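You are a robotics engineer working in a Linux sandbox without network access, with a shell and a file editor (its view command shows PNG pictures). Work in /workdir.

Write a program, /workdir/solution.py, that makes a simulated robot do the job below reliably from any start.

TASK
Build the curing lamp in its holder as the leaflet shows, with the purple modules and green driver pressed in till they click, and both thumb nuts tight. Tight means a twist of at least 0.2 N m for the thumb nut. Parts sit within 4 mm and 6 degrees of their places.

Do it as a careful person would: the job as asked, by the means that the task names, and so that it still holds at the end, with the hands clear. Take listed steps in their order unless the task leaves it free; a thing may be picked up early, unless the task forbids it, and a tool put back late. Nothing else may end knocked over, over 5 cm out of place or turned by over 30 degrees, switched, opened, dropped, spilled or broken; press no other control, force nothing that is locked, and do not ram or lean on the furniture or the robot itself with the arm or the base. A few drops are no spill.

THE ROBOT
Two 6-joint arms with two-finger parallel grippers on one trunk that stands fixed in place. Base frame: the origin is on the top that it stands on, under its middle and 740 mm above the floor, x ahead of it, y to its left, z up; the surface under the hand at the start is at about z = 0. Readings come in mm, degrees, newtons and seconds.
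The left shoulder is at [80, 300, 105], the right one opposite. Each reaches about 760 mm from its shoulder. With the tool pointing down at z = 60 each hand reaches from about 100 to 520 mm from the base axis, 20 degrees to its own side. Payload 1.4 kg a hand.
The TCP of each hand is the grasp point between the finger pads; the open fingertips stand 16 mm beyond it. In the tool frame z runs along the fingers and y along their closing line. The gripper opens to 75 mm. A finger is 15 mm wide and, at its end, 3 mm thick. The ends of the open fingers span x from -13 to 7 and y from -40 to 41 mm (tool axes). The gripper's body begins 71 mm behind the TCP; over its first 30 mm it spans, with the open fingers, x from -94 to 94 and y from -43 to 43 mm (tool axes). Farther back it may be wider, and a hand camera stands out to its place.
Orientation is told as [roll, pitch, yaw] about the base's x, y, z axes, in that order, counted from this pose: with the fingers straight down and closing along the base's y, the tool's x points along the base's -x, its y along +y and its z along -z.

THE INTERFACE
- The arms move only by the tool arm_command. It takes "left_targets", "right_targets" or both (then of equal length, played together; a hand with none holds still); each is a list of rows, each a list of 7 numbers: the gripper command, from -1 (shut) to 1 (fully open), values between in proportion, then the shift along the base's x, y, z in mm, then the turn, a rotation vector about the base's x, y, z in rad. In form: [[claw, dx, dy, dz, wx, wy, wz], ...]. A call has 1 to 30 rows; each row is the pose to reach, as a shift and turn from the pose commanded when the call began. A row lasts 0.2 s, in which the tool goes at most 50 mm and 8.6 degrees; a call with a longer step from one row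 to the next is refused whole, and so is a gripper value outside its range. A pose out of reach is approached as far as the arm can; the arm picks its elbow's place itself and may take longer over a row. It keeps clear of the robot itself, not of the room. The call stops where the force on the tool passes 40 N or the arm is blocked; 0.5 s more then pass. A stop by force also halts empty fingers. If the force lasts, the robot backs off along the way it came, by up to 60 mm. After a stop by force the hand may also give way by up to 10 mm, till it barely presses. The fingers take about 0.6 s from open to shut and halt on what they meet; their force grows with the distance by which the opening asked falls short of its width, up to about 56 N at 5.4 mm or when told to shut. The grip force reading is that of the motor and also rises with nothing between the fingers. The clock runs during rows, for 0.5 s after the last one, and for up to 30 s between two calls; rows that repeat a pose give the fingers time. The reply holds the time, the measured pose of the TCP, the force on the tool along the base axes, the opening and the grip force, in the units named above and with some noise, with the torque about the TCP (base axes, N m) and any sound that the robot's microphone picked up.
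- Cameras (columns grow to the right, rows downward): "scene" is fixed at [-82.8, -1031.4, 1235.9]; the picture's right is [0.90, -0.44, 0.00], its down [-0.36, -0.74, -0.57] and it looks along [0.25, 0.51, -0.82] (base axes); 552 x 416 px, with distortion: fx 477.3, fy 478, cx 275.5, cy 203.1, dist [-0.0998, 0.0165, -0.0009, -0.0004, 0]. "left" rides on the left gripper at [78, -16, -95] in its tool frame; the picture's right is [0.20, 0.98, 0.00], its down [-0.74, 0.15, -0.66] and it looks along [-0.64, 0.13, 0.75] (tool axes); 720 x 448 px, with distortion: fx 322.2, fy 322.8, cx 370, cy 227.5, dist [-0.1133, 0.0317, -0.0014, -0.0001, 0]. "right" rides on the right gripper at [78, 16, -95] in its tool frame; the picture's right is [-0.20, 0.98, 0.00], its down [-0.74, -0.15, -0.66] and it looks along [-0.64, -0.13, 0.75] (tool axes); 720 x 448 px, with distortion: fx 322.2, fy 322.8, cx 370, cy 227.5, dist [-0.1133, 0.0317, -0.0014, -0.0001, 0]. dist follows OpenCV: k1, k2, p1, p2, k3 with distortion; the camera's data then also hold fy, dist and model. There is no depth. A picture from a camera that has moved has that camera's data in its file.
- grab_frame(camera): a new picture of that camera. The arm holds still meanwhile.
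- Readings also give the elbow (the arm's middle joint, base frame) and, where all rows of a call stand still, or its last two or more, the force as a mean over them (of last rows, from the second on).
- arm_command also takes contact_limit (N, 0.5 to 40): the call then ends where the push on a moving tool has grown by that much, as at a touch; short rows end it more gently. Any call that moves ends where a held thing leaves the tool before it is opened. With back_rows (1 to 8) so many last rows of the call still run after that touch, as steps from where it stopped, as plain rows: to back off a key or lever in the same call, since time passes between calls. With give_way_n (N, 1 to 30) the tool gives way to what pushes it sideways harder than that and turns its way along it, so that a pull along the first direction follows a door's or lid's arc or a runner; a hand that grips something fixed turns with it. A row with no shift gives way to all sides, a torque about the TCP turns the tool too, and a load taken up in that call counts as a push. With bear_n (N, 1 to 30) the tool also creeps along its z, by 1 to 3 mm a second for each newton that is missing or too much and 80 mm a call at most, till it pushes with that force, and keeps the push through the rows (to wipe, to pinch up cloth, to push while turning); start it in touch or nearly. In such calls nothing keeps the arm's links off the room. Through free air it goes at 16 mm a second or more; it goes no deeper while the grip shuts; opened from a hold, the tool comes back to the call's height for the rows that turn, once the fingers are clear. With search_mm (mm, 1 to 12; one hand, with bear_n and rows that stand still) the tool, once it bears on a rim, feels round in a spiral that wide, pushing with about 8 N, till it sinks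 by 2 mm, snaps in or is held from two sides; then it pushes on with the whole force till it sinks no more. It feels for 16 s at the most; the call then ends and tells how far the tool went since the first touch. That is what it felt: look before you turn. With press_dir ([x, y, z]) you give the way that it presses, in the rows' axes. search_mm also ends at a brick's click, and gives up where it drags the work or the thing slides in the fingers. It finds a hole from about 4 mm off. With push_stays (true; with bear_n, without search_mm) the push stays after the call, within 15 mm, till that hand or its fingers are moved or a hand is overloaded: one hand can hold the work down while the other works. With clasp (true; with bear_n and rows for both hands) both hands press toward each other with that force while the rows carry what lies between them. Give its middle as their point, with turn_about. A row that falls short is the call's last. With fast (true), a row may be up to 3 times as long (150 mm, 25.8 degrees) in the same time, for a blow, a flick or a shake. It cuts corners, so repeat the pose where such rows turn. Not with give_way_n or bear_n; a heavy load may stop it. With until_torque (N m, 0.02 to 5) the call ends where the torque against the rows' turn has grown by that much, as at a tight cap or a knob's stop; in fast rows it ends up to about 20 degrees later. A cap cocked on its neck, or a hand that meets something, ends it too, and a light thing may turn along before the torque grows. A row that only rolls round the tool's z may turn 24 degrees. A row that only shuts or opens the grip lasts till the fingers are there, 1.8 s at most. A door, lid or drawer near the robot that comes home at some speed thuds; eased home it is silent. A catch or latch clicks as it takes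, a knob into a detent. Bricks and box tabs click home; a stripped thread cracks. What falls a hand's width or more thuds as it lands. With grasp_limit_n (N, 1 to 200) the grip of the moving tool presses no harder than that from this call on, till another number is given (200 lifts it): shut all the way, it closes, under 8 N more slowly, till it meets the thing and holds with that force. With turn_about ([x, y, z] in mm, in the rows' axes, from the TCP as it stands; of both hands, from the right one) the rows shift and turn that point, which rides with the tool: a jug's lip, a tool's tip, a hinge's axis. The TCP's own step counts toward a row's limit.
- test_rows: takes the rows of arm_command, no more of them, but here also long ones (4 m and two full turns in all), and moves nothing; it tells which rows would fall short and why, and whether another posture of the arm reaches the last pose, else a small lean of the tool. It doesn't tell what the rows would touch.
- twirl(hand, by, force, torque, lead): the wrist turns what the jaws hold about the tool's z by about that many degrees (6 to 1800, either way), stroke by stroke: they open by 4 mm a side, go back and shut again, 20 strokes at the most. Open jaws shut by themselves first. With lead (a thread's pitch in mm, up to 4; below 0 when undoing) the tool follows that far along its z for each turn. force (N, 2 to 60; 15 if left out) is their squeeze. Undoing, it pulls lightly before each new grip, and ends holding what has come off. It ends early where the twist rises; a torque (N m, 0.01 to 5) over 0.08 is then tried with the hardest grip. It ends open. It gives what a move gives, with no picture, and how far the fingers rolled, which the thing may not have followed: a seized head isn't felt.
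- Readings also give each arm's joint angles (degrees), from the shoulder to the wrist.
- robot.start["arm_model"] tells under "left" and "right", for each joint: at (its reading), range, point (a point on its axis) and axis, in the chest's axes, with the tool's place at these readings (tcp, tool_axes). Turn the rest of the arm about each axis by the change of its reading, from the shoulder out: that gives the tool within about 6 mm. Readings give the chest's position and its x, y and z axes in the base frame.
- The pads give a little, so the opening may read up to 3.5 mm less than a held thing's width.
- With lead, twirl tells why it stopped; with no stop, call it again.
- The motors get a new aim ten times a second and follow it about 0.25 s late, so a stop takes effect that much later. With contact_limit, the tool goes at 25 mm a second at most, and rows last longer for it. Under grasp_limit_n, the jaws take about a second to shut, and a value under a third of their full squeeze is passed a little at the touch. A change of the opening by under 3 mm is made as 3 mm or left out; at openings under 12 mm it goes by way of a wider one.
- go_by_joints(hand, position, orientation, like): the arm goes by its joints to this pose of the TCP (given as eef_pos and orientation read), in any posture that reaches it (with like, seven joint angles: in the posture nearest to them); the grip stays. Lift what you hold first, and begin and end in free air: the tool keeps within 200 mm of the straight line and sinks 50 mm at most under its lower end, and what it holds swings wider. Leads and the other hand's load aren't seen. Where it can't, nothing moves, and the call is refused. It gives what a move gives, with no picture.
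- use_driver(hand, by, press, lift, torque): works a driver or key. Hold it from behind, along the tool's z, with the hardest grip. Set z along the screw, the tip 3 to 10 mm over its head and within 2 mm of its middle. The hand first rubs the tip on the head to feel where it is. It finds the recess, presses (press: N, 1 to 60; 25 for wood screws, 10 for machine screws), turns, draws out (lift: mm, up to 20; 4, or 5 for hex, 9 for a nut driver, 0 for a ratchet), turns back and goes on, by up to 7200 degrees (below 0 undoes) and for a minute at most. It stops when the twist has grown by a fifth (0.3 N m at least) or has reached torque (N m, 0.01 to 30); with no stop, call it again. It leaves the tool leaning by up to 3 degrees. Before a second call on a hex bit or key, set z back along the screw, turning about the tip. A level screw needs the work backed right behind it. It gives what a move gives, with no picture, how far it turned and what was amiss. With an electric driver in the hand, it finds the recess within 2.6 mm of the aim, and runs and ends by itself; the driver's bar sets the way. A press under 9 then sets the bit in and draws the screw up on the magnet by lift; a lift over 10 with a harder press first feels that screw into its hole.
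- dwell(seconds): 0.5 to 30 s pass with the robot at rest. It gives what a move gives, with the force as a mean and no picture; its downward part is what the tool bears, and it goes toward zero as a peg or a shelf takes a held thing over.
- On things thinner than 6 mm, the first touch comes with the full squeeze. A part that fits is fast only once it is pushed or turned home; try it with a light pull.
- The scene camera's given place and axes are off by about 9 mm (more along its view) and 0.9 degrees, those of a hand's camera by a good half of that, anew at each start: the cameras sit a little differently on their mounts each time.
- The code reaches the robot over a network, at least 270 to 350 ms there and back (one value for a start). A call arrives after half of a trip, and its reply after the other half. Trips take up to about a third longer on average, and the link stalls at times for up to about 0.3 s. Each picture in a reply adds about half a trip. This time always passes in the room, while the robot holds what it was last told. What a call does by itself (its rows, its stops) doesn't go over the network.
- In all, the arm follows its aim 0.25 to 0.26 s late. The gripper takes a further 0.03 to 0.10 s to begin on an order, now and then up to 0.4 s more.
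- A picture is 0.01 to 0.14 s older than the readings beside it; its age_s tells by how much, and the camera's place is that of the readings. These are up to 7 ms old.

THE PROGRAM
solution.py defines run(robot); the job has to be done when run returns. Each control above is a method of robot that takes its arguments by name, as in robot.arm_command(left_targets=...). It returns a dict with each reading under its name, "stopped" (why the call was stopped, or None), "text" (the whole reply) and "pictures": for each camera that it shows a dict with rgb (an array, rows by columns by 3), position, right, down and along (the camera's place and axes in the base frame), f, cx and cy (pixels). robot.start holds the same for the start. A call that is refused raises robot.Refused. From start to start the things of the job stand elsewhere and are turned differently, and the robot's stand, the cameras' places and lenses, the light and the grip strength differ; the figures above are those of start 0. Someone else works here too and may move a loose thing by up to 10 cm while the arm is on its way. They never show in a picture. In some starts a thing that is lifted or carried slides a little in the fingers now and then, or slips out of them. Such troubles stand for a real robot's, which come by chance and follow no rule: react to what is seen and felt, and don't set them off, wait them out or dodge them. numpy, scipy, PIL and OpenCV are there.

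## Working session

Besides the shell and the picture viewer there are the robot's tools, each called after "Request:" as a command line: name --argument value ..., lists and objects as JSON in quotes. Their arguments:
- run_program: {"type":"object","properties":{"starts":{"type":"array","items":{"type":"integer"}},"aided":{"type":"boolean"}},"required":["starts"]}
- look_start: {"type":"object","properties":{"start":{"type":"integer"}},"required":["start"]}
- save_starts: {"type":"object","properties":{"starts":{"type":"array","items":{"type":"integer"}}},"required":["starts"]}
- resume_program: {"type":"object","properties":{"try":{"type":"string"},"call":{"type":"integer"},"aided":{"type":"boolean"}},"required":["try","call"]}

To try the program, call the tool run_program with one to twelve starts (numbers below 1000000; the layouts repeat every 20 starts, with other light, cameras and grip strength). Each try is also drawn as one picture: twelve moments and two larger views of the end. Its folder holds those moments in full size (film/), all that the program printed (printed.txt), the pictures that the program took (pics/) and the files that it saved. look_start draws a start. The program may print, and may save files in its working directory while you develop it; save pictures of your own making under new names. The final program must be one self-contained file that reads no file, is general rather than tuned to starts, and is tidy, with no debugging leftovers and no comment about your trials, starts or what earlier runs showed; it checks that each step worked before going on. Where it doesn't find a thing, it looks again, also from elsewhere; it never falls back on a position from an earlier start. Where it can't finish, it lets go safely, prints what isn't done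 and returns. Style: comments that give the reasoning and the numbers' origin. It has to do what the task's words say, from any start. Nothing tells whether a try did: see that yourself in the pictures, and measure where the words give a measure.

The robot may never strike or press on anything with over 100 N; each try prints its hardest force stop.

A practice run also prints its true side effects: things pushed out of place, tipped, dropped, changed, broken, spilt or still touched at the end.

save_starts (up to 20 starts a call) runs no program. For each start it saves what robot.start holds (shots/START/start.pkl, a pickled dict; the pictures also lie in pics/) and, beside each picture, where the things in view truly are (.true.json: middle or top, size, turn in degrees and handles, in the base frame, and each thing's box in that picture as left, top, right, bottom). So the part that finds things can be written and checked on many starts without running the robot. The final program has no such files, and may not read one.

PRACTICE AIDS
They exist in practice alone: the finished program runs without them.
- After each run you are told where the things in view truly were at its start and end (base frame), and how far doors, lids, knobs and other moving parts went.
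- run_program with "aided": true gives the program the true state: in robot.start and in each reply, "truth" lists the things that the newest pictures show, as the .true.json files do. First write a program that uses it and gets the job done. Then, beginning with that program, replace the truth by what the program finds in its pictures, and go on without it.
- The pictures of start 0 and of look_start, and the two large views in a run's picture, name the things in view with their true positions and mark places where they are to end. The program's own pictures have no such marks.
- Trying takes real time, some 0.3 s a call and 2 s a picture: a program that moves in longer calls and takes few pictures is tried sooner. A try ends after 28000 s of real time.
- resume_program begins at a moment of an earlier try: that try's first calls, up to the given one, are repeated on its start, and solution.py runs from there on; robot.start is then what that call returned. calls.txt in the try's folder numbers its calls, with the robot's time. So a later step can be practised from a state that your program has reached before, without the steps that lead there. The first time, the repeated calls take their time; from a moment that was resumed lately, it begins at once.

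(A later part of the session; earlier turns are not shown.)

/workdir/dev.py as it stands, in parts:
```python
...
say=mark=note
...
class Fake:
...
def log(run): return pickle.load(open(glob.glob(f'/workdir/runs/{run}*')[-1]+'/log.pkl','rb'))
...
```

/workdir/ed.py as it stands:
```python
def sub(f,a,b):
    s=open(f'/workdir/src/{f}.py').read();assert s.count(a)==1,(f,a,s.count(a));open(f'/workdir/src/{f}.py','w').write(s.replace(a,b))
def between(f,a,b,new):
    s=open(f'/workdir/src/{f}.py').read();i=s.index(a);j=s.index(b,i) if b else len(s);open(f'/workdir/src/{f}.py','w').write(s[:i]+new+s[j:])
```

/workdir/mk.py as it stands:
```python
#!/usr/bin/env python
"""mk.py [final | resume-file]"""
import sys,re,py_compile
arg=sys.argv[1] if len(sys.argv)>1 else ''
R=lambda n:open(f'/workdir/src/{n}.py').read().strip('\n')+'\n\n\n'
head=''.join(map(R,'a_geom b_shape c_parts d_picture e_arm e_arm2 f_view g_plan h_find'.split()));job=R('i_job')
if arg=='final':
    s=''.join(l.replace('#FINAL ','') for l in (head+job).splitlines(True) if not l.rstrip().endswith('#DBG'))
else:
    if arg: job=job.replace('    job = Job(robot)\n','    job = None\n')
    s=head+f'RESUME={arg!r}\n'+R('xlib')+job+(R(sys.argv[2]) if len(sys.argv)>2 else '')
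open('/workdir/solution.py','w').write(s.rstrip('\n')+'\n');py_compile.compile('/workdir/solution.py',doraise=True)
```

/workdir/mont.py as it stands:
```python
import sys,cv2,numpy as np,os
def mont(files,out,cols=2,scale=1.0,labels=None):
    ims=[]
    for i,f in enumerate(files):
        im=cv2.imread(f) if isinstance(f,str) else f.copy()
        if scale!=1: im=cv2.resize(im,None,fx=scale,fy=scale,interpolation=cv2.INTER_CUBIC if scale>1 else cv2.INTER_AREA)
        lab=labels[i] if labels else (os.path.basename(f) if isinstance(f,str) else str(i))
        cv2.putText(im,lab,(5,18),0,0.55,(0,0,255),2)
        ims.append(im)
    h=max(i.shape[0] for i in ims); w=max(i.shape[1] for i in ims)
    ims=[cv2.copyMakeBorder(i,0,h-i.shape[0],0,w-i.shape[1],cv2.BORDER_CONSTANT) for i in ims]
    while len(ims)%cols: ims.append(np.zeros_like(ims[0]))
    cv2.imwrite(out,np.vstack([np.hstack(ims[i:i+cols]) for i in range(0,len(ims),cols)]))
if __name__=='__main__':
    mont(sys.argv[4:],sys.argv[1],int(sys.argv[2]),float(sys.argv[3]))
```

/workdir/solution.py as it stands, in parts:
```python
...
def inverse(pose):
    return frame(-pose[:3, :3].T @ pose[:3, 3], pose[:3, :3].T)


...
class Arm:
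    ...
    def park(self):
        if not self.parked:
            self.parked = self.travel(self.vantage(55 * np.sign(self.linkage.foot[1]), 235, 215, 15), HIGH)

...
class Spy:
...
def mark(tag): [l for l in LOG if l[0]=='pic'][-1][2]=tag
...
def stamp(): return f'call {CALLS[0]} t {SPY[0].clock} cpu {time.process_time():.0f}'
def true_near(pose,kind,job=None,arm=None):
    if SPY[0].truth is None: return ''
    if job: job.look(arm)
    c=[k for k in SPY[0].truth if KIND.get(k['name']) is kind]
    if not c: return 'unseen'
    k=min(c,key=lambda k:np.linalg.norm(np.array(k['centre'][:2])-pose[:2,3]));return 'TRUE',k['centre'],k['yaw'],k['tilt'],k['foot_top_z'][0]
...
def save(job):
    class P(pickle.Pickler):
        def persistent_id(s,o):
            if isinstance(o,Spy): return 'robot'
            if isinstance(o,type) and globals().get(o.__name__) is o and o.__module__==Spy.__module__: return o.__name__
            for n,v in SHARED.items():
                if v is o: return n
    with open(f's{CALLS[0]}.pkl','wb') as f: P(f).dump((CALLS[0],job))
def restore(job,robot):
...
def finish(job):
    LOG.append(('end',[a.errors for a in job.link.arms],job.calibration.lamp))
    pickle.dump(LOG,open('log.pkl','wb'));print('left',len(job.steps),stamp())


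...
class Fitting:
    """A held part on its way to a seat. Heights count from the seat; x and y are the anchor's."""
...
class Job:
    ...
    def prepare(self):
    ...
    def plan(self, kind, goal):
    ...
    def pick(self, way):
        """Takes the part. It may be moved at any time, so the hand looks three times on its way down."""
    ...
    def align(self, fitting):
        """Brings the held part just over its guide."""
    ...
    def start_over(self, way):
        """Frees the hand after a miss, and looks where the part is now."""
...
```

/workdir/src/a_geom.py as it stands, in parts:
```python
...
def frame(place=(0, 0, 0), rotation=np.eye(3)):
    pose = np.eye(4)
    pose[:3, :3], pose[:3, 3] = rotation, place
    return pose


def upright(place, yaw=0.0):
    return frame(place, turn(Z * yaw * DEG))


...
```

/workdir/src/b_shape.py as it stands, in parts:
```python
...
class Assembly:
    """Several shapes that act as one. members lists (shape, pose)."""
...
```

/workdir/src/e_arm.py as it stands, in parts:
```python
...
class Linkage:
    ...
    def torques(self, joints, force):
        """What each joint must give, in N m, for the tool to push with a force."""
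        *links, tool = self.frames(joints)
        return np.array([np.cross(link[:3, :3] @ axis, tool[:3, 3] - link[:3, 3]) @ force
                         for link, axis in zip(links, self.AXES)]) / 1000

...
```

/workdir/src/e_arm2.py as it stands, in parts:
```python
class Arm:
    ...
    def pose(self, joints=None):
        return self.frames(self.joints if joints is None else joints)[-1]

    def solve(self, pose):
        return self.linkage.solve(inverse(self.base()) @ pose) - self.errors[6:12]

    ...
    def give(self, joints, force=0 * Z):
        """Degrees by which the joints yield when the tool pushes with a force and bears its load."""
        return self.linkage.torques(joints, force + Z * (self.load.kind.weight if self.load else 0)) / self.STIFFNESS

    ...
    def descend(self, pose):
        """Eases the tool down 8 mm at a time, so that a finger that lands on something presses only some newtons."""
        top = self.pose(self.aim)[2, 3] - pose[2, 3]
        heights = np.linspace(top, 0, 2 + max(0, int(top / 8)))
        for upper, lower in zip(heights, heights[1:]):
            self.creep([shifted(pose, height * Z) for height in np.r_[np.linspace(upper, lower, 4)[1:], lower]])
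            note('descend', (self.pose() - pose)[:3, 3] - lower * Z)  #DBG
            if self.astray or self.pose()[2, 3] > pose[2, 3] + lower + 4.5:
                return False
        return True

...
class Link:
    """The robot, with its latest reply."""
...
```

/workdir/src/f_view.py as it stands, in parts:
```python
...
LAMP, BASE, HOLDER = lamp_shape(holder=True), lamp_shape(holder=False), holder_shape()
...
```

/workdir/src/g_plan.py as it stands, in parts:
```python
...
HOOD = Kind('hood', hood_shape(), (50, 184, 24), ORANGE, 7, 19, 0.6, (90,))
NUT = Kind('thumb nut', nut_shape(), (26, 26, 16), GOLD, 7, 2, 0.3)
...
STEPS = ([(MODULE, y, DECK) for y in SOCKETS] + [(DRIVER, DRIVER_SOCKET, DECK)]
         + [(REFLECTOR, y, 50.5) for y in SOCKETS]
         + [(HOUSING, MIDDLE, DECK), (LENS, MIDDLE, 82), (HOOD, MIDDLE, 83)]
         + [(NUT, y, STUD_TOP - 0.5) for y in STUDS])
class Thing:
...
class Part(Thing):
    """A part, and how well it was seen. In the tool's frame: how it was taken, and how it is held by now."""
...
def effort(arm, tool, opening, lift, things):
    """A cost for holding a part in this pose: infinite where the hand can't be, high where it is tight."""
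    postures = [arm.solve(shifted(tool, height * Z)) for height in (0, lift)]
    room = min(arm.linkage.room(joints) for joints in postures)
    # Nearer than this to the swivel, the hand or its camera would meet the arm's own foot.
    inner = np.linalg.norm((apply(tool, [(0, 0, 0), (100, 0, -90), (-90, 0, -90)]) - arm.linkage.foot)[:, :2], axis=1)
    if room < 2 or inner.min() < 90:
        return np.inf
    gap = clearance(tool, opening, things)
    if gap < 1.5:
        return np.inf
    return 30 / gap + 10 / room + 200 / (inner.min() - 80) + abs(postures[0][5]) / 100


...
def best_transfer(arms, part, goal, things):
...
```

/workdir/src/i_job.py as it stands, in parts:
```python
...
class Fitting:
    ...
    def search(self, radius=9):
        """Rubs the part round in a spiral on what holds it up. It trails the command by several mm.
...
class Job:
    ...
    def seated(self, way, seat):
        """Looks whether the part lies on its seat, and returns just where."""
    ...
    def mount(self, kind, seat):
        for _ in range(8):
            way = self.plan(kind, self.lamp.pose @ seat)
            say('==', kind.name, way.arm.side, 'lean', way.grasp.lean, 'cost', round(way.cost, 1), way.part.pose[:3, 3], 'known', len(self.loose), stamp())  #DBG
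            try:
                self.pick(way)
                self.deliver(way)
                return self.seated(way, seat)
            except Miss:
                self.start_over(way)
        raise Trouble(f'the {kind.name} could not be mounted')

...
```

```bash
cd /workdir && cat > t30.py <<'EOF'
from dev import *
np.set_printoptions(precision=1)
for run,a,b in (('030_start83',176,186),('030_start86',207,230),('030_start91',261,279)):
    print(run)
    for l in log(run):
        if l[0]=='note' and a<=l[1]<=b and l[2]!='find': print('   ',l[1],l[2],*[np.round(x,2 if i>2 else 1) for i,x in enumerate(l[3:])])
        if l[0]=='call' and a<=l[1]<=b and l[2]=='arm_command':
            r=l[4];s='right' if 'right_targets' in l[3] else 'left';print(l[1],len(l[3][s+'_targets']),np.array(r[s+'_eef_pos']),np.array(r[s+'_contact_force']),np.delete(np.array(r[s+'_joint angles']),2),r['stopped'] or '')
EOF
python t30.py | cut -c1-150
```

```text
030_start83
177 20 [274.8 125.2 108.4] [-2.1 -4.4 -0.9] [  67.9   44.7   46.2   85.4   88.5 -100.1] 
179 2 [270.8 126.6  76.2] [1.2 1.2 1. ] [ 68.3  47.9  47.7  84.1  88.3 -99.9] 
    179 settle 0 2.5 [ 4.7 -1.9 17.5] [ 0.1 -0.1  0.3  0.3  0.2  0.2]
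180 10 [266.9 126.9  58.8] [ 0.  -3.3 -0.1] [ 68.8  48.   51.5  80.9  88.2 -99.2] 
    180 settle 1 2.5 [ 1.  -1.6  0. ] [ 0.1 -0.   0.1  0.2  0.1  0.1]
    181 settle 0 2.0 [ 1.2 -1.7  0.1] [ 0.1 -0.   0.1  0.2  0.1  0.1]
182 10 [266.2 128.7  59.3] [-1.1 -2.4  0.7] [ 68.8  48.   51.4  80.8  87.8 -99.5] 
    182 settle 1 2.0 [0.5 0.  0.5] [0.1 0.  0.1 0.2 0.1 0.1]
183 4 [266.9 128.9  56.2] [-0.2 -3.4 -0.6] [ 68.8  48.   52.1  80.   88.1 -99.4] 
    183 descend [0.9 0.3 3.3]
184 4 [267.4 130.3  55.5] [ 0.5 -1.1  0.9] [ 68.8  48.1  52.1  79.6  88.1 -99.4] 
    184 descend [1.4 1.8 8.6]
186 2 [268.3 129.8  52.4] [-0.2  0.5  0.4] [ 68.6  48.1  52.8  79.   88.  -99.5] 
030_start86
208 13 [371.8   6.9 104. ] [-3.5 -4.5 -2.3] [ 45.3  43.   49.1  85.6  78.7 -63.9] 
210 3 [355.   50.   95.1] [-6.9 -7.9 -3. ] [ 50.4  47.7  42.8  84.9  78.6 -59.2] 
    210 settle 0 2.5 [ 0.5 -1.2 12. ] [-0.3  0.  -0.1 -0.1  0.  -0. ]
211 11 [356.2  50.5  82.4] [1.4 0.9 1.6] [ 50.2  50.2  41.2  85.7  78.4 -59. ] 
    211 settle 1 2.5 [ 0.7  0.3 -1.3] [-0.3 -0.  -0.1 -0.1  0.  -0. ]
    212 settle 0 2.0 [ 1.2  0.  -1.8] [-0.3 -0.  -0.1 -0.1  0.  -0. ]
213 4 [356.5  51.   81. ] [-4.3 -4.2 -1.7] [ 50.3  50.6  40.9  85.8  78.6 -59.1] 
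    213 descend [1.6 0.4 4.7]
215 2 [356.1  51.7  79.7] [1.7 2.9 1.3] [ 50.4  50.4  41.6  85.3  78.5 -59. ] 
216 3 [358.1  51.7 125.6] [-3.2 -3.6 -3.3] [ 50.1  44.6  41.2  85.2  78.3 -59.1] 
217 12 [259.7 -57.8 182.3] [2.2 0.4 0.2] [49.6  6.4 84.  74.8 88.6  1.1] 
219 21 [348.8  73.4 113.7] [0.6 0.6 1.7] [ 46.9  41.2  51.6  85.1  88.5 116.4] 
221 3 [362.3  34.6  90.7] [-3.3 -2.5 -1.6] [ 42.3  41.6  55.7  86.   88.7 112.3] 
    221 settle 0 2.5 [-1.5  3.5  7.7] [-0.3 -0.  -0.1 -0.1  0.  -0. ]
222 10 [363.5  31.5  83.2] [-2.6 -1.7  1. ] [ 41.9  42.2  56.4  85.7  89.  111.8] 
    222 settle 1 2.5 [-0.1  0.4 -0.1] [-0.3 -0.1  0.1 -0.   0.1  0. ]
    223 settle 0 2.0 [-0.1  0.5  0.1] [-0.3 -0.1  0.1 -0.   0.1  0. ]
224 4 [363.7  31.1  78.5] [ 0.4 -0.7  0.7] [ 42.   42.2  57.5  84.7  89.1 112.3] 
    224 descend [ 0.3 -0.   2.8]
225 4 [363.8  30.9  71.2] [1.2 1.  0.9] [ 42.   42.1  59.3  83.   89.3 112.3] 
    225 descend [ 0.8 -0.4  3. ]
226 4 [363.7  31.   63.9] [1.3 1.3 0.7] [ 42.   42.   61.2  81.2  89.3 112.3] 
    226 descend [ 0.9 -0.3  3.2]
227 4 [363.5  31.3  56.7] [-0.3 -0.6  0.3] [ 42.   41.9  62.8  79.6  89.3 112.3] 
    227 descend [ 1.  -0.2  3.6]
228 4 [364.   31.9  50.2] [-0.4  0.1  0.8] [ 42.   41.9  64.4  77.8  89.3 112.3] 
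    228 descend [1.7 0.4 4.7]
230 2 [363.5  31.7  49.7] [ 0.3 -0.2  1.3] [ 42.   41.9  64.5  77.7  88.9 112.3] 
030_start91
262 30 [ 440.3 -596.6  143.1] [-1.3  0.7 -0.3] [-38.5  46.5  34.3  83.7 100.   51.3] 
263 2 [ 439.7 -598.5   76.7] [ 4.6 -3.4  1.3] [-38.7  48.8  45.2  75.9 100.1  51.2] 
265 3 [ 440.7 -650.4   70.3] [-6.2  6.4 -2.1] [-43.   60.5  25.   81.   99.8  47.7] 
    265 settle 0 2.5 [ 1.3  0.8 11.7] [-0.2  0.  -0.1 -0.2 -0.1 -0.1]
266 10 [ 444.1 -654.7   56.5] [-3.5  2.8 -2.4] [-43.3  63.3  22.8  80.7  99.4  47.5] 
    266 settle 1 2.5 [ 4.7 -3.4 -2. ] [-0.2  0.  -0.1 -0.2 -0.1 -0.1]
267 10 [ 447.6 -657.9   57. ] [-2.4  2.4 -1.3] [-43.2  64.   21.3  80.5  99.4  47.5] 
    267 settle 2 2.5 [ 8.1 -6.7 -1.8] [-0.2  0.  -0.1 -0.2 -0.1 -0.1]
268 10 [ 439.2 -650.6   44.4] [ 1.8 -2.5 -0.6] [-43.3  64.1  23.9  81.2  99.5  47.7] 
    268 settle 3 2.5 [  0.1   1.2 -13.5] [-0.2  0.  -0.1 -0.2 -0.1 -0.1]
269 10 [ 439.1 -649.9   55.4] [ 0.3 -0.5  0.4] [-43.2  62.3  24.9  81.1  99.8  47.7] 
    269 settle 4 2.5 [-0.6  1.2 -2.7] [-0.2  0.  -0.1 -0.2 -0.1 -0.1]
270 10 [ 439.1 -649.7   48.4] [ 0.2 -0.3 -0.2] [-43.1  63.2  24.8  81.   99.6  47.5] 
    271 settle 0 2.0 [ -3.2   2.2 -10.6] [-0.2  0.  -0.1 -0.2 -0.1 -0.1]
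272 11 [ 442.9 -652.    51.7] [ 1.2 -1.   0.3] [-43.1  63.7  23.1  81.1  99.4  47.5] 
    272 settle 1 2.0 [ 0.2 -0.6 -7.6] [-0.2  0.  -0.1 -0.2 -0.1 -0.1]
273 10 [ 440.8 -650.6   46.6] [-0.9  0.2 -0.2] [-43.1  63.3  24.9  80.4  99.8  47.6] 
    273 settle 2 2.0 [ -2.1   0.7 -12.5] [-0.2  0.  -0.1 -0.2 -0.1 -0.1]
274 10 [ 444.1 -653.5   53.4] [-4.   4.4 -1.5] [-43.1  63.5  23.   80.8  99.7  47.7] 
    274 settle 3 2.0 [ 1.1 -2.4 -6. ] [-0.2  0.  -0.1 -0.2 -0.1 -0.1]
275 10 [ 441.2 -650.4   49. ] [ 1.9 -2.3  0.3] [-43.1  63.6  23.8  81.1  99.5  47.5] 
    275 settle 4 2.0 [ -1.7   0.9 -10.1] [-0.2  0.  -0.1 -0.2 -0.1 -0.1]
276 10 [ 448.7 -656.9   57.8] [-2.6  2.3 -1.1] [-43.1  63.9  21.4  80.4  99.4  47.5] 
277 4 [ 452.7 -660.8   62. ] [-4.4  3.2 -0.4] [-43.   64.7  19.1  80.5  99.9  47.8] 
    277 descend [  9.3 -10.3   8.9]
279 2 [ 442.8 -651.6   43.1] [ 4.4 -3.8  0.8] [-43.   64.7  23.   81.   99.9  47.8] 
```

```bash
cd /workdir && cat > t31.py <<'EOF'
from dev import *
rows=[];D=[]
for d in sorted(glob.glob('runs/02[89]_*')+glob.glob('runs/030_*')):
    L=log(d.split('/')[-1]);last=None
    link=Link(Fake(L[0][1]))
    for l in L:
        if l[0]=='call' and l[2]=='arm_command':
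            s='right' if 'right_targets' in l[3] else 'left';last=np.delete(np.array(l[4][s+'_joint angles']),2);a=link.arms[s=='left']
        if l[0]=='note' and l[2]=='settle' and l[3]>0: rows.append((last[2],np.linalg.norm(l[5][:2]),l[5][2],int(d[-2:]),l[1]))
        if l[0]=='note' and l[2]=='descend':
            c=(a.linkage.pose(last+a.linkage.torques(last,Z)/a.STIFFNESS)-a.linkage.pose(last))[2,3];D.append((last[2],l[3][2],c,int(d[-2:]),l[1]))
np.savez('t31.npz',rows=rows,D=D)
EOF
OMP_NUM_THREADS=1 python t31.py; python - <<'EOF'
import numpy as np
np.set_printoptions(precision=1,suppress=True)
z=np.load('/workdir/t31.npz');R,D=z['rows'],z['D']
for lo,hi in ((0,24),(24,28),(28,32),(32,36),(36,42),(42,50),(50,60),(60,80),(80,100),(100,180)):
    r=R[(R[:,0]>=lo)&(R[:,0]<hi)];d=D[(D[:,0]>=lo)&(D[:,0]<hi)]
    if len(r): print(lo,hi,len(r),'xy',np.percentile(r[:,1],[50,90,100]),'z',np.percentile(r[:,2],[0,10,50,90,100]),'| desc',len(d),np.percentile(d[:,1],[10,50,90,100]) if len(d) else '',np.percentile(d[:,2],[10,90]) if len(d) else '')
print(D[np.argsort(-D[:,1]/D[:,2])[:8]]); print(np.unique(R[(R[:,1]>3)][:,3],return_counts=True))
EOF
```

```text
0 24 22 xy [ 2.9 11.8 14.6] z [-13.5  -9.9  -1.9   1.4   1.8] | desc 4 [1.1 6.  8.7 8.9] [4.2 4.4]
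24 28 26 xy [1.3 7.1 8.2] z [-12.5  -9.2  -5.   -0.3   1.9] | desc 4 [-2.6  0.8  3.   3.3] [3.7 4.3]
28 32 20 xy [1.4 2.5 2.7] z [-8.3 -6.2 -3.4  0.3  2.8] | desc 8 [-4.4 -2.4 -0.7  0.7] [3.5 4.1]
32 36 23 xy [1.3 2.8 5.1] z [-10.   -6.6  -1.    1.    2.2] | desc 15 [-3.7  0.2  2.   4.4] [3.5 4.3]
36 42 46 xy [1.  2.1 3.1] z [-7.4 -2.8 -0.4  1.2  2.6] | desc 39 [-4.1 -1.8  0.8  4.7] [3.2 4.3]
42 50 73 xy [1.  2.  3.3] z [-7.  -2.   0.   1.8  2.6] | desc 71 [-3.8 -0.6  2.7  4. ] [3.  4.1]
50 60 164 xy [0.9 1.8 2.6] z [-3.5 -1.7  0.1  1.6  3.1] | desc 171 [-4.  -0.5  2.2  8.6] [2.8 3.9]
60 80 395 xy [0.9 1.6 2.7] z [-4.8 -1.4  0.3  1.5  3.6] | desc 277 [-1.7  0.3  1.5  4.7] [2.4 3.2]
80 100 307 xy [0.8 1.5 3.1] z [-2.7 -0.9  0.2  1.3  2.2] | desc 270 [-0.6  0.6  1.5  2.4] [1.9 2.8]
100 180 933 xy [0.7 1.2 3.5] z [-3.2 -1.1 -0.1  0.9  2.7] | desc 410 [-0.6  0.1  0.9  2.2] [1.1 2. ]
[[ 52.1   8.6   3.6  83.  184. ]
 [ 19.1   8.9   4.4  91.  277. ]
 [ 22.4   8.2   4.3  51.  264. ]
 [ 40.9   4.7   3.1  86.  213. ]
 [ 64.4   4.7   3.3  86.  228. ]
 [ 64.2   3.4   2.7  70.  223. ]
 [ 59.6   3.5   2.8  67.  226. ]
 [ 61.1   3.5   2.8  71.  330. ]]
(array([41., 68., 71., 73., 86., 88., 91.]), array([1, 4, 6, 1, 2, 7, 2]))
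```

```bash
cd /workdir && cat runs/02[89]_*/say.txt runs/030_*/say.txt | grep -A1 "^started" | grep -E "^(started|pull)" | awk '/^started/{a=$2} /^pull/{printf "%s:%s ", a, $2}' | tr ' ' '\n' | sort -n | tr '\n' ' '; echo; cat runs/02[89]_*/say.txt runs/030_*/say.txt | grep "^seated" | awk '{print $2}' | sort -n | head -8 | tr '\n' ' '; echo; python - <<'EOF'
import glob,re,numpy as np
M=[]
for f in glob.glob('/workdir/runs/02[89]_*/say.txt')+glob.glob('/workdir/runs/030_*/say.txt'):
    k=''
    for l in open(f):
        if l.startswith('=='): k=l.split()[1]
        if l.startswith('seated'):
            v=np.array(re.search(r'\[(.*?)\]',l).group(1).split(),float);M.append((round(float(np.linalg.norm(v[:3])),1),k,l.split()[1],f[-18:-8]))
print(sorted(M)[-8:]);print(sorted(M,key=lambda m:float(m[2]))[:6])
EOF
python -c "
from dev import *
L=log('030_start83');print(Link(Fake(L[0][1])).arms[0].linkage.limits.T)"; grep "^stroke" runs/030_*/say.txt | awk '{printf "%s/%s ",$3,$4}'
```

```text
25:1.11 45:0.61 45:1.13 45:1.25 45:1.33 50:0.27 50:0.51 50:0.64 50:0.71 50:0.73 50:0.8 55:0.3 55:0.97 55:1.05 55:1.18 55:1.36 55:4.34 60:0.59 60:0.76 60:0.82 65:0.67 65:0.71 70:0.59 95:0.51 115:0.41 120:0.66 125:0.44 125:0.73 125:0.93 125:1.08 130:1.01 130:1.33 160:0.07 160:0.37 160:0.44 160:0.82 165:0.02 165:0.22 180:0.53 180:0.6 180:0.61 180:0.88 190:0.79 190:0.9 195:0.43 195:0.5 195:0.64 195:0.7 195:0.89 195:0.9 195:0.91 195:0.93 195:1.02 200:0.57 200:0.6 200:0.6 200:0.66 200:0.66 200:0.69 200:0.69 200:0.7 200:0.77 200:0.79 200:0.8 200:0.87 200:0.88 200:0.89 200:0.94 200:0.97 200:0.99 200:0.99 200:1.2 200:1.29 
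0.45 0.52 0.61 0.63 0.67 0.68 0.68 0.7 
[(2.4, 'thumb', '0.72', '30_start83'), (2.4, 'thumb', '0.78', '29_start70'), (2.6, 'thumb', '0.8', '28_start55'), (2.7, 'thumb', '0.88', '29_start68'), (2.9, 'thumb', '0.73', '29_start65'), (2.9, 'thumb', '0.82', '29_start69'), (2.9, 'thumb', '0.83', '30_start83'), (3.1, 'thumb', '0.77', '30_start81')]
[(1.0, 'thumb', '0.45', '30_start86'), (2.1, 'thumb', '0.52', '30_start90'), (0.8, 'rod', '0.61', '29_start74'), (1.4, 'rod', '0.63', '30_start86'), (0.3, 'thumb', '0.67', '29_start72'), (0.5, 'thumb', '0.68', '28_start59')]
[[-148.  -88.    2.  -88.    2. -118.]
 [ 173.  118.  175.   88.  178.  118.]]
0/250 0/245 0/250 0/245 0/245 6/240 0/245 0/250 6/185 6/190 6/240 0/245 0/245 0/245 0/250 0/250 0/250 0/250 0/250 0/250 0/250 0/250 0/250 0/245 
```

```bash
cd /workdir && python - <<'EOF'
import glob,re,numpy as np
for f in sorted(glob.glob('/workdir/runs/02[89]_*/say.txt')+glob.glob('/workdir/runs/030_*/say.txt')):
    k='';out=[];seq=[]
    def flush():
        if seq and max(abs(s) for s in seq)>2.2: out.append(f'{k}{seq}')
    for l in open(f):
        if l.startswith('=='): flush();k=l.split()[1];seq=[]
        if l.startswith('in hand'):
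            v=np.array(re.search(r'\[(.*?)\]',l).group(1).split(),float);seq.append(float(v[2]))
    flush()
    if out: print(f[-18:-8],*out)
EOF
grep -B5 -A8 ^LOST runs/028_start50/say.txt | cut -c1-150
```

```text
28_start41 housing[-2.8, 0.3]
28_start45 rod[3.1, -0.5]
28_start49 housing[7.0, 7.1]
28_start50 hood[6.2, 6.4]
28_start54 reflector[-4.3, -4.4]
28_start59 hood[4.3, 4.4]
29_start62 housing[-0.3, -0.3, 3.1, 3.1]
29_start65 rod[2.4, -0.2, 0.2]
29_start68 thumb[4.2, 4.3]
29_start72 thumb[0.3, 2.3] thumb[2.5, 0.5]
29_start74 driver[4.4, 4.4] reflector[3.6, 3.6] hood[4.3, 4.3]
30_start80 reflector[3.5, 3.5] housing[4.6, 4.9]
30_start81 driver[4.0, 4.0]
30_start84 rod[2.7, -0.1, -0.2] thumb[2.4, 2.2]
30_start85 rod[3.0, 0.4, 0.5]
30_start86 hood[7.1, 7.3]
30_start88 thumb[3.5, 3.0]
30_start89 reflector[2.4, 1.3]
30_start90 housing[2.5, 2.4] hood[6.0, 6.0]
refit 6 0.82 238 0.72 [-0.5 -0.3  0.1  0.1 -0.1  0. ] 5.5
refit 3 0.8 182 0.41 [-0.2 -0.1  0.1  0.2  0.1 -0.1] 5.7
at grasp [0.3 0.5 1.1 0.1 0.  0. ]
grip 49.6 50.9
!! 222 stopped in row 8 (right hand): the held thing left the tool; the commanded pose is now the measured one
LOST 0.0 [333.5 -60.1 139. ] ('TRUE', [340.0, -12.0, 32.0], -77.0, 0, 4.0)
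== housing right lean 0 cost 8.8 [339.8 -13.4   4.7] known 6 call 230 t 628.1 cpu 331
refit 20 0.62 226 0.38 [-1.8 -1.   0.3  0.2 -0.  -0.1] 5.0
refit 6 0.69 204 0.4 [ 0.1  0.5  0.2  0.1 -0.2  0. ] 5.2
refit 3 0.71 164 0.44 [ 0.  -0.1 -0.3  0.2 -0.2 -0.1] 4.9
at grasp [-1.3  0.   0.1 -0.1  0.  -0.2]
grip 49.6 50.8
in hand 0.86 172 [-0.4 -0.  -0.5  0.4 -0.5 -0.3] tip 14.5
lamp 0.91 134 [ 0.3 -0.2 -0.3  0.  -0.   0.2]
```

```bash
cd /workdir && cat > e.py <<'EOF'
from ed import *
sub('g_plan',"""    return 30 / gap + 10 / room + 200 / (inner.min() - 80) + abs(postures[0][5]) / 100
""","""    # A nearly straight elbow holds the tool unsteadily, and a nut needs room to turn clockwise.
    elbow, roll = postures[0][[2, 5]]
    return 30 / gap + 10 / room + 200 / (inner.min() - 80) + max(40 - elbow, 0) ** 2 / 25 + abs(roll + 40) / 50
""")
sub('e_arm2',"""        heights = np.linspace(top, 0, 2 + max(0, int(top / 8)))
""","""        heights = np.linspace(top, 0, 2 + max(0, int(top / 8)))
        # Friction alone holds the tool back with up to 3 N, which is a long way where the arm is stretched.
        slack = max(4.5, (self.pose(self.aim + self.give(self.aim, 3 * Z)) - self.pose(self.aim))[2, 3])
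""")
sub('e_arm2',"pose[2, 3] + lower + 4.5:","pose[2, 3] + lower + slack:")
sub('i_job',"""                return self.seated(way, seat)
""","""                return seat if kind is NUT else self.seated(way, seat)  # a nut has stood a pull already
""")
EOF
python e.py; cat > t32.py <<'EOF'
from dev import *
L=log('030_start83');link=Link(Fake(L[0][1]))
for lamp in ((310,-300),(310,-100),(260,-250),(310,0),(310,25),(310,50)):
  out=[]
  for n in (10,11):
    T=Thing(Assembly((BASE,np.eye(4)),*[(k.shape,frame((0,y,z-5.5*(k is NUT)))) for k,y,z in STEPS[:n]]),frame((*lamp,0)))
    for p in ((200,-620),(290,-720),(110,-600)) if lamp[1]<-200 else ((230,-380),(250,-300)):
        w=best_transfer(link.arms,Part(NUT,frame((*p,4))),T.pose@frame((0,*STEPS[n][1:])),[T])
        out.append((w.arm.side[0],w.grasp.lean,int(w.arm.solve(w.goal@w.grasp.pose)[5]),int(w.cost)))
  print(lamp,out)
T=Thing(Assembly((BASE,np.eye(4)),*[(k.shape,frame((0,y,z))) for k,y,z in STEPS[:9]]),frame((310,-300,0)))
for p,yaw in (((427,-649),1),((439,-640),1),((340,-637),32),((420,-660),-20)):
    w=best_transfer(link.arms,Part(HOOD,upright((*p,4),yaw)),T.pose@frame((0,*STEPS[9][1:])),[T]);print(w.grasp.lean,w.cost,w.arm.solve(w.origin@w.grasp.pose),w.arm.solve(w.goal@w.grasp.pose))
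EOF
OMP_NUM_THREADS=1 python t32.py; cat src/x6.py
```

```text
(310, -300) [('r', 0, -49, 8), ('r', 6, -52, 9), ('r', 0, -49, 8), ('r', 0, -45, 8), ('r', 6, -48, 9), ('r', 0, -45, 8)]
(310, -100) [('r', 0, -52, 9), ('r', 6, -41, 9), ('r', 12, -38, 11), ('r', 12, -38, 11)]
(260, -250) [('r', 0, -64, 8), ('r', 0, -64, 10), ('r', 0, -64, 9), ('r', 0, -58, 8), ('r', 6, -48, 9), ('r', 0, -58, 8)]
(310, 0) [('r', 6, -42, 9), ('r', 6, -42, 9), ('r', 18, -16, 14), ('r', 18, -16, 14)]
(310, 25) [('r', 6, -39, 9), ('r', 6, -39, 9), ('r', 24, -29, 18), ('r', 24, -29, 18)]
(310, 50) [('r', 6, -37, 11), ('r', 6, -37, 10), ('r', 30, -28, 23), ('r', 30, -28, 23)]
12 16.459581242447282 [-44.12  61.24  33.21  76.99  98.44  44.24] [  7.26  -4.71 111.99  71.19  78.1  -82.58]
18 16.62653043356583 [-40.92  53.99  47.06  66.7  103.29  46.65] [  2.99  -4.92 112.14  71.81  72.03 -86.85]
0 10.56590689527804 [-50.99  52.57  50.8   76.63  90.     7.01] [ 15.41  -2.57 111.46  71.12  90.   -74.59]
0 12.111202696793349 [ -40.36   56.65   43.22   80.12   90.   -110.36] [ 15.41  -2.57 111.46  71.12  90.   -74.59]
def run(robot):
    robot=Spy(robot);job=restore(None,robot)
    kind,y,z=job.steps[0]
    try:
        for _ in range(3):
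            way=job.plan(kind,job.lamp.pose@frame((0,y,z)))
            try: job.pick(way);break
            except Miss: job.start_over(way)
        seat=inverse(job.lamp.pose)@way.goal
        for e in [(0,0,0),(0,0,0),(0,0,0),(0,0,1.2),(-3,1,1),(2,-3,-1),(4,0,1.5)]:
            f=Fitting(way.arm,job.lamp,seat);say('--',e,stamp());INJECT[:]=[e];job.align(f)
            if e==(0,0,0): say(f.offset())
            ok=f.lower();say('RESULT',e,ok,f.offset())
            if not way.arm.holds(): break
    finally: finish(job)
```

```bash
cd /workdir && cat > src/x7.py <<'EOF'
def dropping(arm,row):
    """Next carry: the fingers open in this row."""
    call=arm.link.call
    def hook(control,**k):
        key=arm.side+'_targets'
        if control!='arm_command' or key not in k or len(k[key])<4: return call(control,**k)
        arm.link.call=call;rows=k[key][:row+1];n=len(rows)
        for r in rows[n-2:]: r[0]=(arm.width+8)/37.5-1
        rows+=[[-1]+rows[-1][1:]]*3
        r=call(control,**{key:rows});arm.link.reply=r={**r,'stopped':'dropped'};say('DROP row',n,arm.pose()[:3,3]);return r
    arm.link.call=hook
def run(robot):
    robot=Spy(robot);job=Job(robot);job=restore(job,robot);rng=np.random.default_rng(int(abs(robot.start['right_eef_pos'][0])*10))
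    try:
        if job.lamp is None: job.prepare()
        while job.steps:
            kind,y,z=job.steps[0]
            try:
                way=job.plan(kind,job.lamp.pose@frame((0,y,z)));say('==',kind.name,way.arm.side,way.part.pose[:3,3],stamp())
                job.pick(way);arm=way.arm
                for a in job.link.arms:
                    if a is not arm: a.park()
                dropping(arm,int(rng.integers(5,10)))
                job.align(Fitting(arm,job.lamp,inverse(job.lamp.pose)@way.goal))
            except Miss:
                here=way.arm.pose();lost=way.arm.load is not None
                job.start_over(way)
                if not lost: continue
                mark('dropped');say('LANDED',kind.name,true_near(here,kind),[p.pose[:3,3] for p in job.loose if p.kind is kind]);save(job)
            except Trouble as t: say('TROUBLE',t)
            job.steps=job.steps[1:]
    finally: finish(job)
EOF
sed -i 's/    if arg: job=job.replace/    if arg=="-": arg=""\n    if arg: job=job.replace/' mk.py && ./mk.py - x7 && grep -n "^RESUME" solution.py
```

```text
1337:RESUME=''
```

Request:
run_program --starts '[80,82,87,89]' --aided true

```text
start 80: the program ran to its end; ended at 757 s after 276 calls; force stops 0; side effects: none; picture: runs/031_start80/film.png
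truly, at the start (base frame, mm): reflector middle [297.0, 132.0, 18.0], turned -109.0 degrees; reflector middle [275.0, 66.0, 18.0], turned -109.0 degrees; reflector middle [252.0, -1.0, 18.0], turned -109.0 degrees; lamp housing middle [345.0, 42.0, 32.0], turned -109.0 degrees; rod lens middle [322.0, -670.0, 22.0], turned 1.0 degrees; glare hood middle [393.0, -669.0, 16.0], turned -89.0 degrees; light module middle [234.0, 154.0, 11.0], turned -109.0 degrees; light module middle [211.0, 87.0, 11.0], turned -109.0 degrees; light module middle [189.0, 21.0, 11.0], turned -109.0 degrees; thumb nut middle [252.0, -677.0, 12.0], turned -89.0 degrees; thumb nut middle [254.0, -747.0, 12.0], turned -89.0 degrees; driver block middle [255.0, -597.0, 22.0], turned -89.0 degrees; finned lamp base middle [310.0, -300.0, 60.0], turned -90.0 degrees; leaflet middle [618.0, -400.0, 133.0], turned -76.0 degrees; kitting tray middle [282.0, 63.0, 7.0], turned -109.0 degrees; lens cradle middle [322.0, -670.0, 12.0], turned -89.0 degrees
truly, at the end (base frame, mm): reflector middle [292.0, 115.0, 18.0], turned -105.0 degrees; reflector middle [304.0, 83.0, 20.0], turned -76.0 degrees; reflector middle [255.0, -36.0, 18.0], turned -112.0 degrees; lamp housing middle [354.0, -65.0, 42.0], turned -66.0 degrees; rod lens middle [324.0, -634.0, 22.0], turned -56.0 degrees; glare hood middle [392.0, -665.0, 16.0], turned -87.0 degrees; light module middle [235.0, 36.0, 16.0], turned 82.0 degrees; light module middle [221.0, 2.0, 11.0], turned -44.0 degrees; light module middle [188.0, 33.0, 11.0], turned -98.0 degrees; thumb nut middle [310.0, -353.0, 121.0], turned -29.0 degrees; thumb nut middle [262.0, -654.0, 12.0], turned -92.0 degrees; driver block middle [276.0, -526.0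, 18.0], turned -91.0 degrees; finned lamp base middle [310.0, -300.0, 60.0], turned -90.0 degrees; lens cradle middle [325.0, -668.0, 12.0], turned -88.0 degrees; kitting tray middle [327.0, -670.0, 7.0], turned -89.0 degrees; leaflet middle [618.0, -400.0, 133.0], turned -76.0 degrees
left 0 call 276 t 756.5 cpu 369

start 82: the program ran to its end; ended at 823 s after 299 calls; force stops 0; side effects: none; picture: runs/031_start82/film.png
truly, at the start (base frame, mm): reflector middle [331.0, 313.0, 18.0], turned -106.0 degrees; reflector middle [311.0, 246.0, 18.0], turned -106.0 degrees; reflector middle [292.0, 179.0, 18.0], turned -106.0 degrees; lamp housing middle [382.0, 225.0, 32.0], turned -106.0 degrees; rod lens middle [307.0, -425.0, 22.0], turned -14.0 degrees; glare hood middle [376.0, -443.0, 16.0], turned -104.0 degrees; light module middle [267.0, 332.0, 11.0], turned -106.0 degrees; light module middle [247.0, 265.0, 11.0], turned -106.0 degrees; light module middle [227.0, 198.0, 11.0], turned -106.0 degrees; thumb nut middle [238.0, -413.0, 12.0], turned -104.0 degrees; thumb nut middle [221.0, -481.0, 12.0], turned -104.0 degrees; driver block middle [262.0, -337.0, 22.0], turned -104.0 degrees; kitting tray middle [319.0, 244.0, 7.0], turned -106.0 degrees; lens cradle middle [307.0, -425.0, 12.0], turned -104.0 degrees; kitting tray middle [312.0, -427.0, 7.0], turned -104.0 degrees; finned lamp base middle [310.0, -100.0, 60.0], turned -90.0 degrees
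truly, at the end (base frame, mm): reflector middle [331.0, 313.0, 18.0], turned -106.0 degrees; reflector middle [311.0, 170.0, 18.0], turned 47.0 degrees; reflector middle [314.0, 82.0, 14.0], turned -114.0 degrees; lamp housing middle [406.0, 193.0, 36.0], turned -118.0 degrees; rod lens middle [327.0, -336.0, 23.0], turned -11.0 degrees; glare hood middle [384.0, -364.0, 22.0], turned -100.0 degrees; light module middle [267.0, 303.0, 11.0], turned -114.0 degrees; light module middle [241.0, 235.0, 11.0], turned -108.0 degrees; light module middle [227.0, 197.0, 11.0], turned -106.0 degrees; thumb nut middle [238.0, -413.0, 12.0], turned -104.0 degrees; thumb nut middle [259.0, -382.0, 12.0], turned -81.0 degrees; driver block middle [257.0, -259.0, 18.0], turned -180.0 degrees; lens cradle middle [305.0, -425.0, 12.0], turned -103.0 degrees; kitting tray middle [312.0, -427.0, 7.0], turned -104.0 degrees; finned lamp base middle [310.0, -100.0, 60.0], turned -90.0 degrees; kitting tray middle [319.0, 243.0, 7.0], turned -106.0 degrees
left 0 call 299 t 822.1 cpu 357

start 87: the program ran to its end; ended at 748 s after 267 calls; force stops 0; side effects: none; picture: runs/031_start87/film.png
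truly, at the start (base frame, mm): reflector middle [227.0, 71.0, 18.0], turned -69.0 degrees; reflector middle [252.0, 6.0, 18.0], turned -69.0 degrees; reflector middle [278.0, -59.0, 18.0], turned -69.0 degrees; lamp housing middle [321.0, 33.0, 32.0], turned -69.0 degrees; rod lens middle [287.0, -637.0, 22.0], turned -27.0 degrees; glare hood middle [350.0, -670.0, 16.0], turned -117.0 degrees; light module middle [164.0, 47.0, 11.0], turned -69.0 degrees; light module middle [190.0, -18.0, 11.0], turned -69.0 degrees; light module middle [215.0, -84.0, 11.0], turned -69.0 degrees; thumb nut middle [223.0, -610.0, 12.0], turned -117.0 degrees; thumb nut middle [191.0, -672.0, 12.0], turned -117.0 degrees; driver block middle [264.0, -541.0, 22.0], turned -117.0 degrees; finned lamp base middle [310.0, -300.0, 60.0], turned -90.0 degrees; leaflet middle [620.0, -396.0, 133.0], turned -103.0 degrees; kitting tray middle [260.0, 9.0, 7.0], turned -69.0 degrees; lens cradle middle [287.0, -637.0, 12.0], turned -117.0 degrees
truly, at the end (base frame, mm): reflector middle [230.0, 32.0, 18.0], turned -75.0 degrees; reflector middle [238.0, -52.0, 21.0], turned -112.0 degrees; reflector middle [280.0, -60.0, 18.0], turned -69.0 degrees; lamp housing middle [330.0, -44.0, 39.0], turned -85.0 degrees; rod lens middle [307.0, -612.0, 24.0], turned 168.0 degrees; glare hood middle [352.0, -664.0, 16.0], turned -116.0 degrees; light module middle [164.0, 47.0, 11.0], turned -69.0 degrees; light module middle [107.0, -300.0, 7.0], turned 45.0 degrees; light module middle [237.0, -114.0, 11.0], turned -71.0 degrees; thumb nut middle [222.0, -610.0, 12.0], turned -117.0 degrees; thumb nut middle [212.0, -581.0, 12.0], turned -106.0 degrees; driver block middle [294.0, -484.0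, 18.0], turned -115.0 degrees; finned lamp base middle [310.0, -300.0, 60.0], turned -90.0 degrees; lens cradle middle [289.0, -637.0, 12.0], turned -117.0 degrees; kitting tray middle [291.0, -639.0, 7.0], turned -117.0 degrees
left 0 call 267 t 747.6 cpu 303

start 89: the program ran to its end; ended at 970 s after 369 calls; force stops 0; side effects: none; picture: runs/031_start89/film.png
truly, at the start (base frame, mm): reflector middle [252.0, 121.0, 18.0], turned -103.0 degrees; reflector middle [235.0, 53.0, 18.0], turned -103.0 degrees; reflector middle [219.0, -16.0, 18.0], turned -103.0 degrees; lamp housing middle [308.0, 36.0, 32.0], turned -103.0 degrees; rod lens middle [280.0, -674.0, 22.0], turned 32.0 degrees; glare hood middle [340.0, -637.0, 16.0], turned -58.0 degrees; light module middle [186.0, 136.0, 11.0], turned -103.0 degrees; light module middle [170.0, 68.0, 11.0], turned -103.0 degrees; light module middle [154.0, 0.0, 11.0], turned -103.0 degrees; thumb nut middle [223.0, -715.0, 12.0], turned -58.0 degrees; thumb nut middle [260.0, -775.0, 12.0], turned -58.0 degrees; driver block middle [185.0, -645.0, 22.0], turned -58.0 degrees; finned lamp base middle [310.0, -300.0, 60.0], turned -90.0 degrees; leaflet middle [550.0, -192.0, 133.0], turned -90.0 degrees; kitting tray middle [243.0, 51.0, 7.0], turned -103.0 degrees; kitting tray middle [284.0, -672.0, 7.0], turned -58.0 degrees
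truly, at the end (base frame, mm): reflector middle [251.0, 122.0, 18.0], turned -103.0 degrees; reflector middle [228.0, -157.0, 14.0], turned -106.0 degrees; reflector middle [230.0, -48.0, 18.0], turned -115.0 degrees; lamp housing middle [372.0, -56.0, 36.0], turned -124.0 degrees; rod lens middle [294.0, -649.0, 14.0], turned -153.0 degrees; glare hood middle [337.0, -617.0, 16.0], turned -50.0 degrees; light module middle [186.0, 137.0, 11.0], turned -103.0 degrees; light module middle [169.0, 61.0, 11.0], turned -103.0 degrees; light module middle [161.0, -6.0, 11.0], turned -104.0 degrees; thumb nut middle [206.0, -670.0, 12.0], turned -62.0 degrees; thumb nut middle [238.0, -724.0, 12.0], turned -77.0 degrees; driver block middle [194.0, -622.0, 22.0], turned -45.0 degrees; lens cradle middle [275.0, -677.0, 12.0], turned -62.0 degrees; kitting tray middle [284.0, -672.0, 7.0], turned -58.0 degrees; finned lamp base middle [310.0, -300.0, 60.0], turned -90.0 degrees
left 0 call 369 t 968.8 cpu 407
```

```bash
cd /workdir && for s in 80 82 87 89; do echo "--- $s"; grep -E "^(DROP|LANDED|TROUBLE|SNAG|BAD|NO WAY)" runs/031_start$s/say.txt | sed 's/array//g; s/  */ /g' | awk '/^DROP/{d=$0;next} {print substr(d,10), substr($0,1,88); d=""}'; done
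```

```text
--- 80
6 [214.3 47.8 96. ] LANDED light module ('TRUE', [189.0, 21.0, 11.0], -109.0, 0, 4.0) [([185.2, 22.1, 5. ]),
10 [244.7 -59. 98.5] LANDED light module ('TRUE', [223.0, 2.0, 11.0], -43.0, 0, 4.0) [([219.2, 2.2, 4.7]), ([
8 [245. 62.7 95.3] LANDED light module ('TRUE', [235.0, 36.0, 16.0], 82.0, 90, -1.0) [([219.7, 5.5, 4.6]), 
9 [ 282.5 -484.3 107.8] LANDED driver ('TRUE', [276.0, -526.0, 18.0], -91.0, 0, 0.0) [([ 269.8, -529.5, -0.1])]
9 [280.3 -53.9 104.5] LANDED reflector ('TRUE', [250.0, 1.0, 18.0], -104.0, 0, 4.0) [([295.6, 133.6, 4.9]), ([
8 [261.9 -73.6 105.2] LANDED reflector ('TRUE', [255.0, -36.0, 18.0], -112.0, 0, 4.0) [([293.6, 132.1, 5.9]), 
7 [295.5 63.5 101.8] LANDED reflector ('TRUE', [306.0, 53.0, 20.0], 66.0, 90, -3.0) [([252.2, -35.7, 4.1]), (
9 [363.5 -54.9 158.1] LANDED housing ('TRUE', [354.0, -65.0, 42.0], -66.0, 0, 14.0) [([351.4, -66.1, 15. ])]
9 [ 328.1 -620.5 68.5] LANDED rod lens ('TRUE', [324.0, -634.0, 22.0], -52.0, 90, 12.0) [([ 320.7, -640.2, 10.3
6 [ 386.5 -647.9 71.4] LANDED hood ('TRUE', [392.0, -665.0, 16.0], -87.0, 0, 4.0) [([ 387.4, -670.5, 4.2])]
9 [ 264.5 -598.3 68.5] LANDED thumb nut ('TRUE', [262.0, -654.0, 12.0], -92.0, 0, 4.0) [([ 256.7, -659. , 4. ])
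--- 82
6 [257.6 292.5 96.5] LANDED light module ('TRUE', [266.0, 331.0, 11.0], -106.0, 0, 4.0) [([256. , 328.6, 5.2]
8 [259.1 263.2 97.8] LANDED light module ('TRUE', [241.0, 235.0, 11.0], -108.0, 0, 4.0) [([256.8, 300.9, 4.9]
6 [255.8 287. 98.5] LANDED light module ('TRUE', [266.0, 303.0, 11.0], -113.0, 0, 4.0) [([255.5, 300.8, 5. ]
9 [ 282.4 -234.8 108.2] LANDED driver ('TRUE', [257.0, -259.0, 18.0], -180.0, 87, 0.0) []
10 [298.2 187.4 108.5] LANDED reflector ('TRUE', [292.0, 179.0, 18.0], -106.0, 0, 4.0) [([289. , 208.4, 4.8]), 
10 [290.7 74.9 132.7] LANDED reflector ('TRUE', [320.0, 170.0, 18.0], 44.0, 180, 4.0) [([275.7, 178.4, 5.6]), 
 SNAG ('TRUE', [290.0, 183.0, 18.0], -103.0, 0, 4.0)
10 [287.7 52.9 153.4] LANDED reflector ('TRUE', [314.0, 82.0, 14.0], -114.0, 0, 0.0) [([306. , 164. , 4.3]), (
10 [374.8 174.2 95.9] LANDED housing ('TRUE', [406.0, 193.0, 36.0], -118.0, 81, 4.0) []
9 [ 329.6 -301.4 87.4] LANDED rod lens ('TRUE', [327.0, -336.0, 23.0], -11.0, 91, 10.0) [([ 309.7, -342.1, 12.3
9 [ 366.6 -319.1 76.9] LANDED hood ('TRUE', [384.0, -364.0, 22.0], -100.0, 6, 1.0) [([ 368.4, -370.6, 7.2])]
9 [ 240.9 -385.2 71.5] LANDED thumb nut ('TRUE', [238.0, -413.0, 12.0], -104.0, 0, 4.0) [([ 232.1, -426. , 5.5]
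6 [ 250.6 -358.7 71. ] LANDED thumb nut ('TRUE', [259.0, -382.0, 12.0], -81.0, 0, 4.0) [([ 218.6, -419.3, 2.4])
--- 87
6 [ 224.6 -120.8 97. ] LANDED light module ('TRUE', [214.0, -85.0, 11.0], -68.0, 0, 4.0) [([212. , -86.7, 4.3])
10 [ 245.7 -151.4 108.2] LANDED light module ('TRUE', [214.0, -85.0, 11.0], -68.0, 0, 4.0) [([212.3, -87.4, 4.2])
8 [ 250.1 -152.7 125.7] LANDED light module ('TRUE', [237.0, -114.0, 11.0], -71.0, 0, 4.0) [([ 234.6, -117.2, 4.
9 [ 291.4 -436.2 107.4] LANDED driver ('TRUE', [294.0, -484.0, 18.0], -115.0, 0, 0.0) [([ 285.6, -490.6, 1.3])]
9 [ 270.7 -112.6 111.1] LANDED reflector ('TRUE', [280.0, -60.0, 18.0], -69.0, 0, 4.0) [([227.2, 66.7, 7.6]), ([
8 [244.3 -18.3 102.9] LANDED reflector ('TRUE', [237.0, -52.0, 21.0], -112.0, 90, 1.0) [([231.2, 34.4, 5.5]), 
7 [248.4 -32.4 105.1] LANDED reflector ('TRUE', [238.0, -52.0, 21.0], -112.0, 90, 1.0) [([230. , 30.8, 5.5]), 
9 [ 349.7 -114.4 99.8] LANDED housing ('TRUE', [330.0, -44.0, 39.0], -85.0, 4, 4.0) [([330.6, -50. , 11.8])]
9 [ 290.4 -604.7 67.8] LANDED rod lens ('TRUE', [308.0, -613.0, 25.0], 171.0, 95, 5.0) []
6 [ 350.4 -615.1 68.8] LANDED hood ('TRUE', [352.0, -664.0, 16.0], -116.0, 0, 4.0) [([ 341. , -675.3, 6.4])]
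6 [ 199.9 -616. 70. ] LANDED thumb nut ('TRUE', [222.0, -610.0, 12.0], -117.0, 0, 4.0) [([ 179.2, -677.1, 4.5]
9 [ 215. -529.9 68.5] LANDED thumb nut ('TRUE', [212.0, -581.0, 12.0], -106.0, 0, 4.0) [([ 202.1, -590.4, 4. ]
--- 89
6 [184.4 32.9 97.5] LANDED light module ('TRUE', [170.0, 64.0, 11.0], -104.0, 0, 4.0) [([155.5, 1.7, 4.7]), 
6 [181.8 27.5 97.8] LANDED light module ('TRUE', [170.0, 61.0, 11.0], -104.0, 0, 4.0) [([155.7, 1.9, 4.5]), 
7 [188.9 -50.6 98.8] LANDED light module ('TRUE', [161.0, -6.0, 11.0], -105.0, 0, 4.0) [([162. , -5.5, 5.2]),
9 [ 202.7 -608. 104.8] LANDED driver ('TRUE', [195.0, -622.0, 22.0], -45.0, 0, 4.0) [([ 194.8, -624.7, 4.5])]
8 [256.8 -36.3 105.1] LANDED reflector ('TRUE', [246.0, 3.0, 18.0], -110.0, 0, 4.0) [([220.1, -15.1, 5.2]), ([
9 [240.4 -75.2 103.8] LANDED reflector ('TRUE', [230.0, -49.0, 18.0], -115.0, 0, 4.0) [([229.2, -50.5, 8.5]), 
9 [ 278.2 -103.6 114.1] LANDED reflector ('TRUE', [230.0, -49.0, 18.0], -115.0, 0, 4.0) [([ 228.8, -156.8, 1. ])
8 [331.4 -56.8 143.6] LANDED housing ('TRUE', [372.0, -56.0, 36.0], -124.0, 23, 0.0) []
8 [ 297.8 -623.4 68.4] LANDED rod lens ('TRUE', [302.0, -645.0, 14.0], -145.0, 90, 1.0) [([ 302. , -646.3, 6. ]
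 NO WAY hood [('hood', ([ 341.5, -637.9, 5.3])), ('thumb nut', ([ 224.2, -719. , 4.2])), 
 SNAG ('TRUE', [341.0, -636.0, 16.0], -57.0, 0, 4.0)
 SNAG ('TRUE', [341.0, -636.0, 16.0], -57.0, 0, 4.0)
 SNAG ('TRUE', [341.0, -636.0, 16.0], -57.0, 0, 4.0)
 NO WAY hood [('hood', ([ 342.3, -638.4, 4.7])), ('thumb nut', ([ 224.2, -719.8, 4.2])), 
 SNAG ('TRUE', [341.0, -636.0, 16.0], -57.0, 0, 4.0)
7 [ 357.9 -616.4 69.8] LANDED hood ('TRUE', [337.0, -617.0, 16.0], -50.0, 0, 4.0) [([ 338.4, -618.1, 6.9])]
8 [ 246.9 -603.3 68.4] LANDED thumb nut ('TRUE', [206.0, -670.0, 12.0], -62.0, 180, 4.0) [([ 261.7, -777.3, 5.6
8 [ 268.6 -656.3 69.9] LANDED thumb nut ('TRUE', [206.0, -670.0, 12.0], -62.0, 180, 4.0) [([ 237.8, -722.4, 5.1
```

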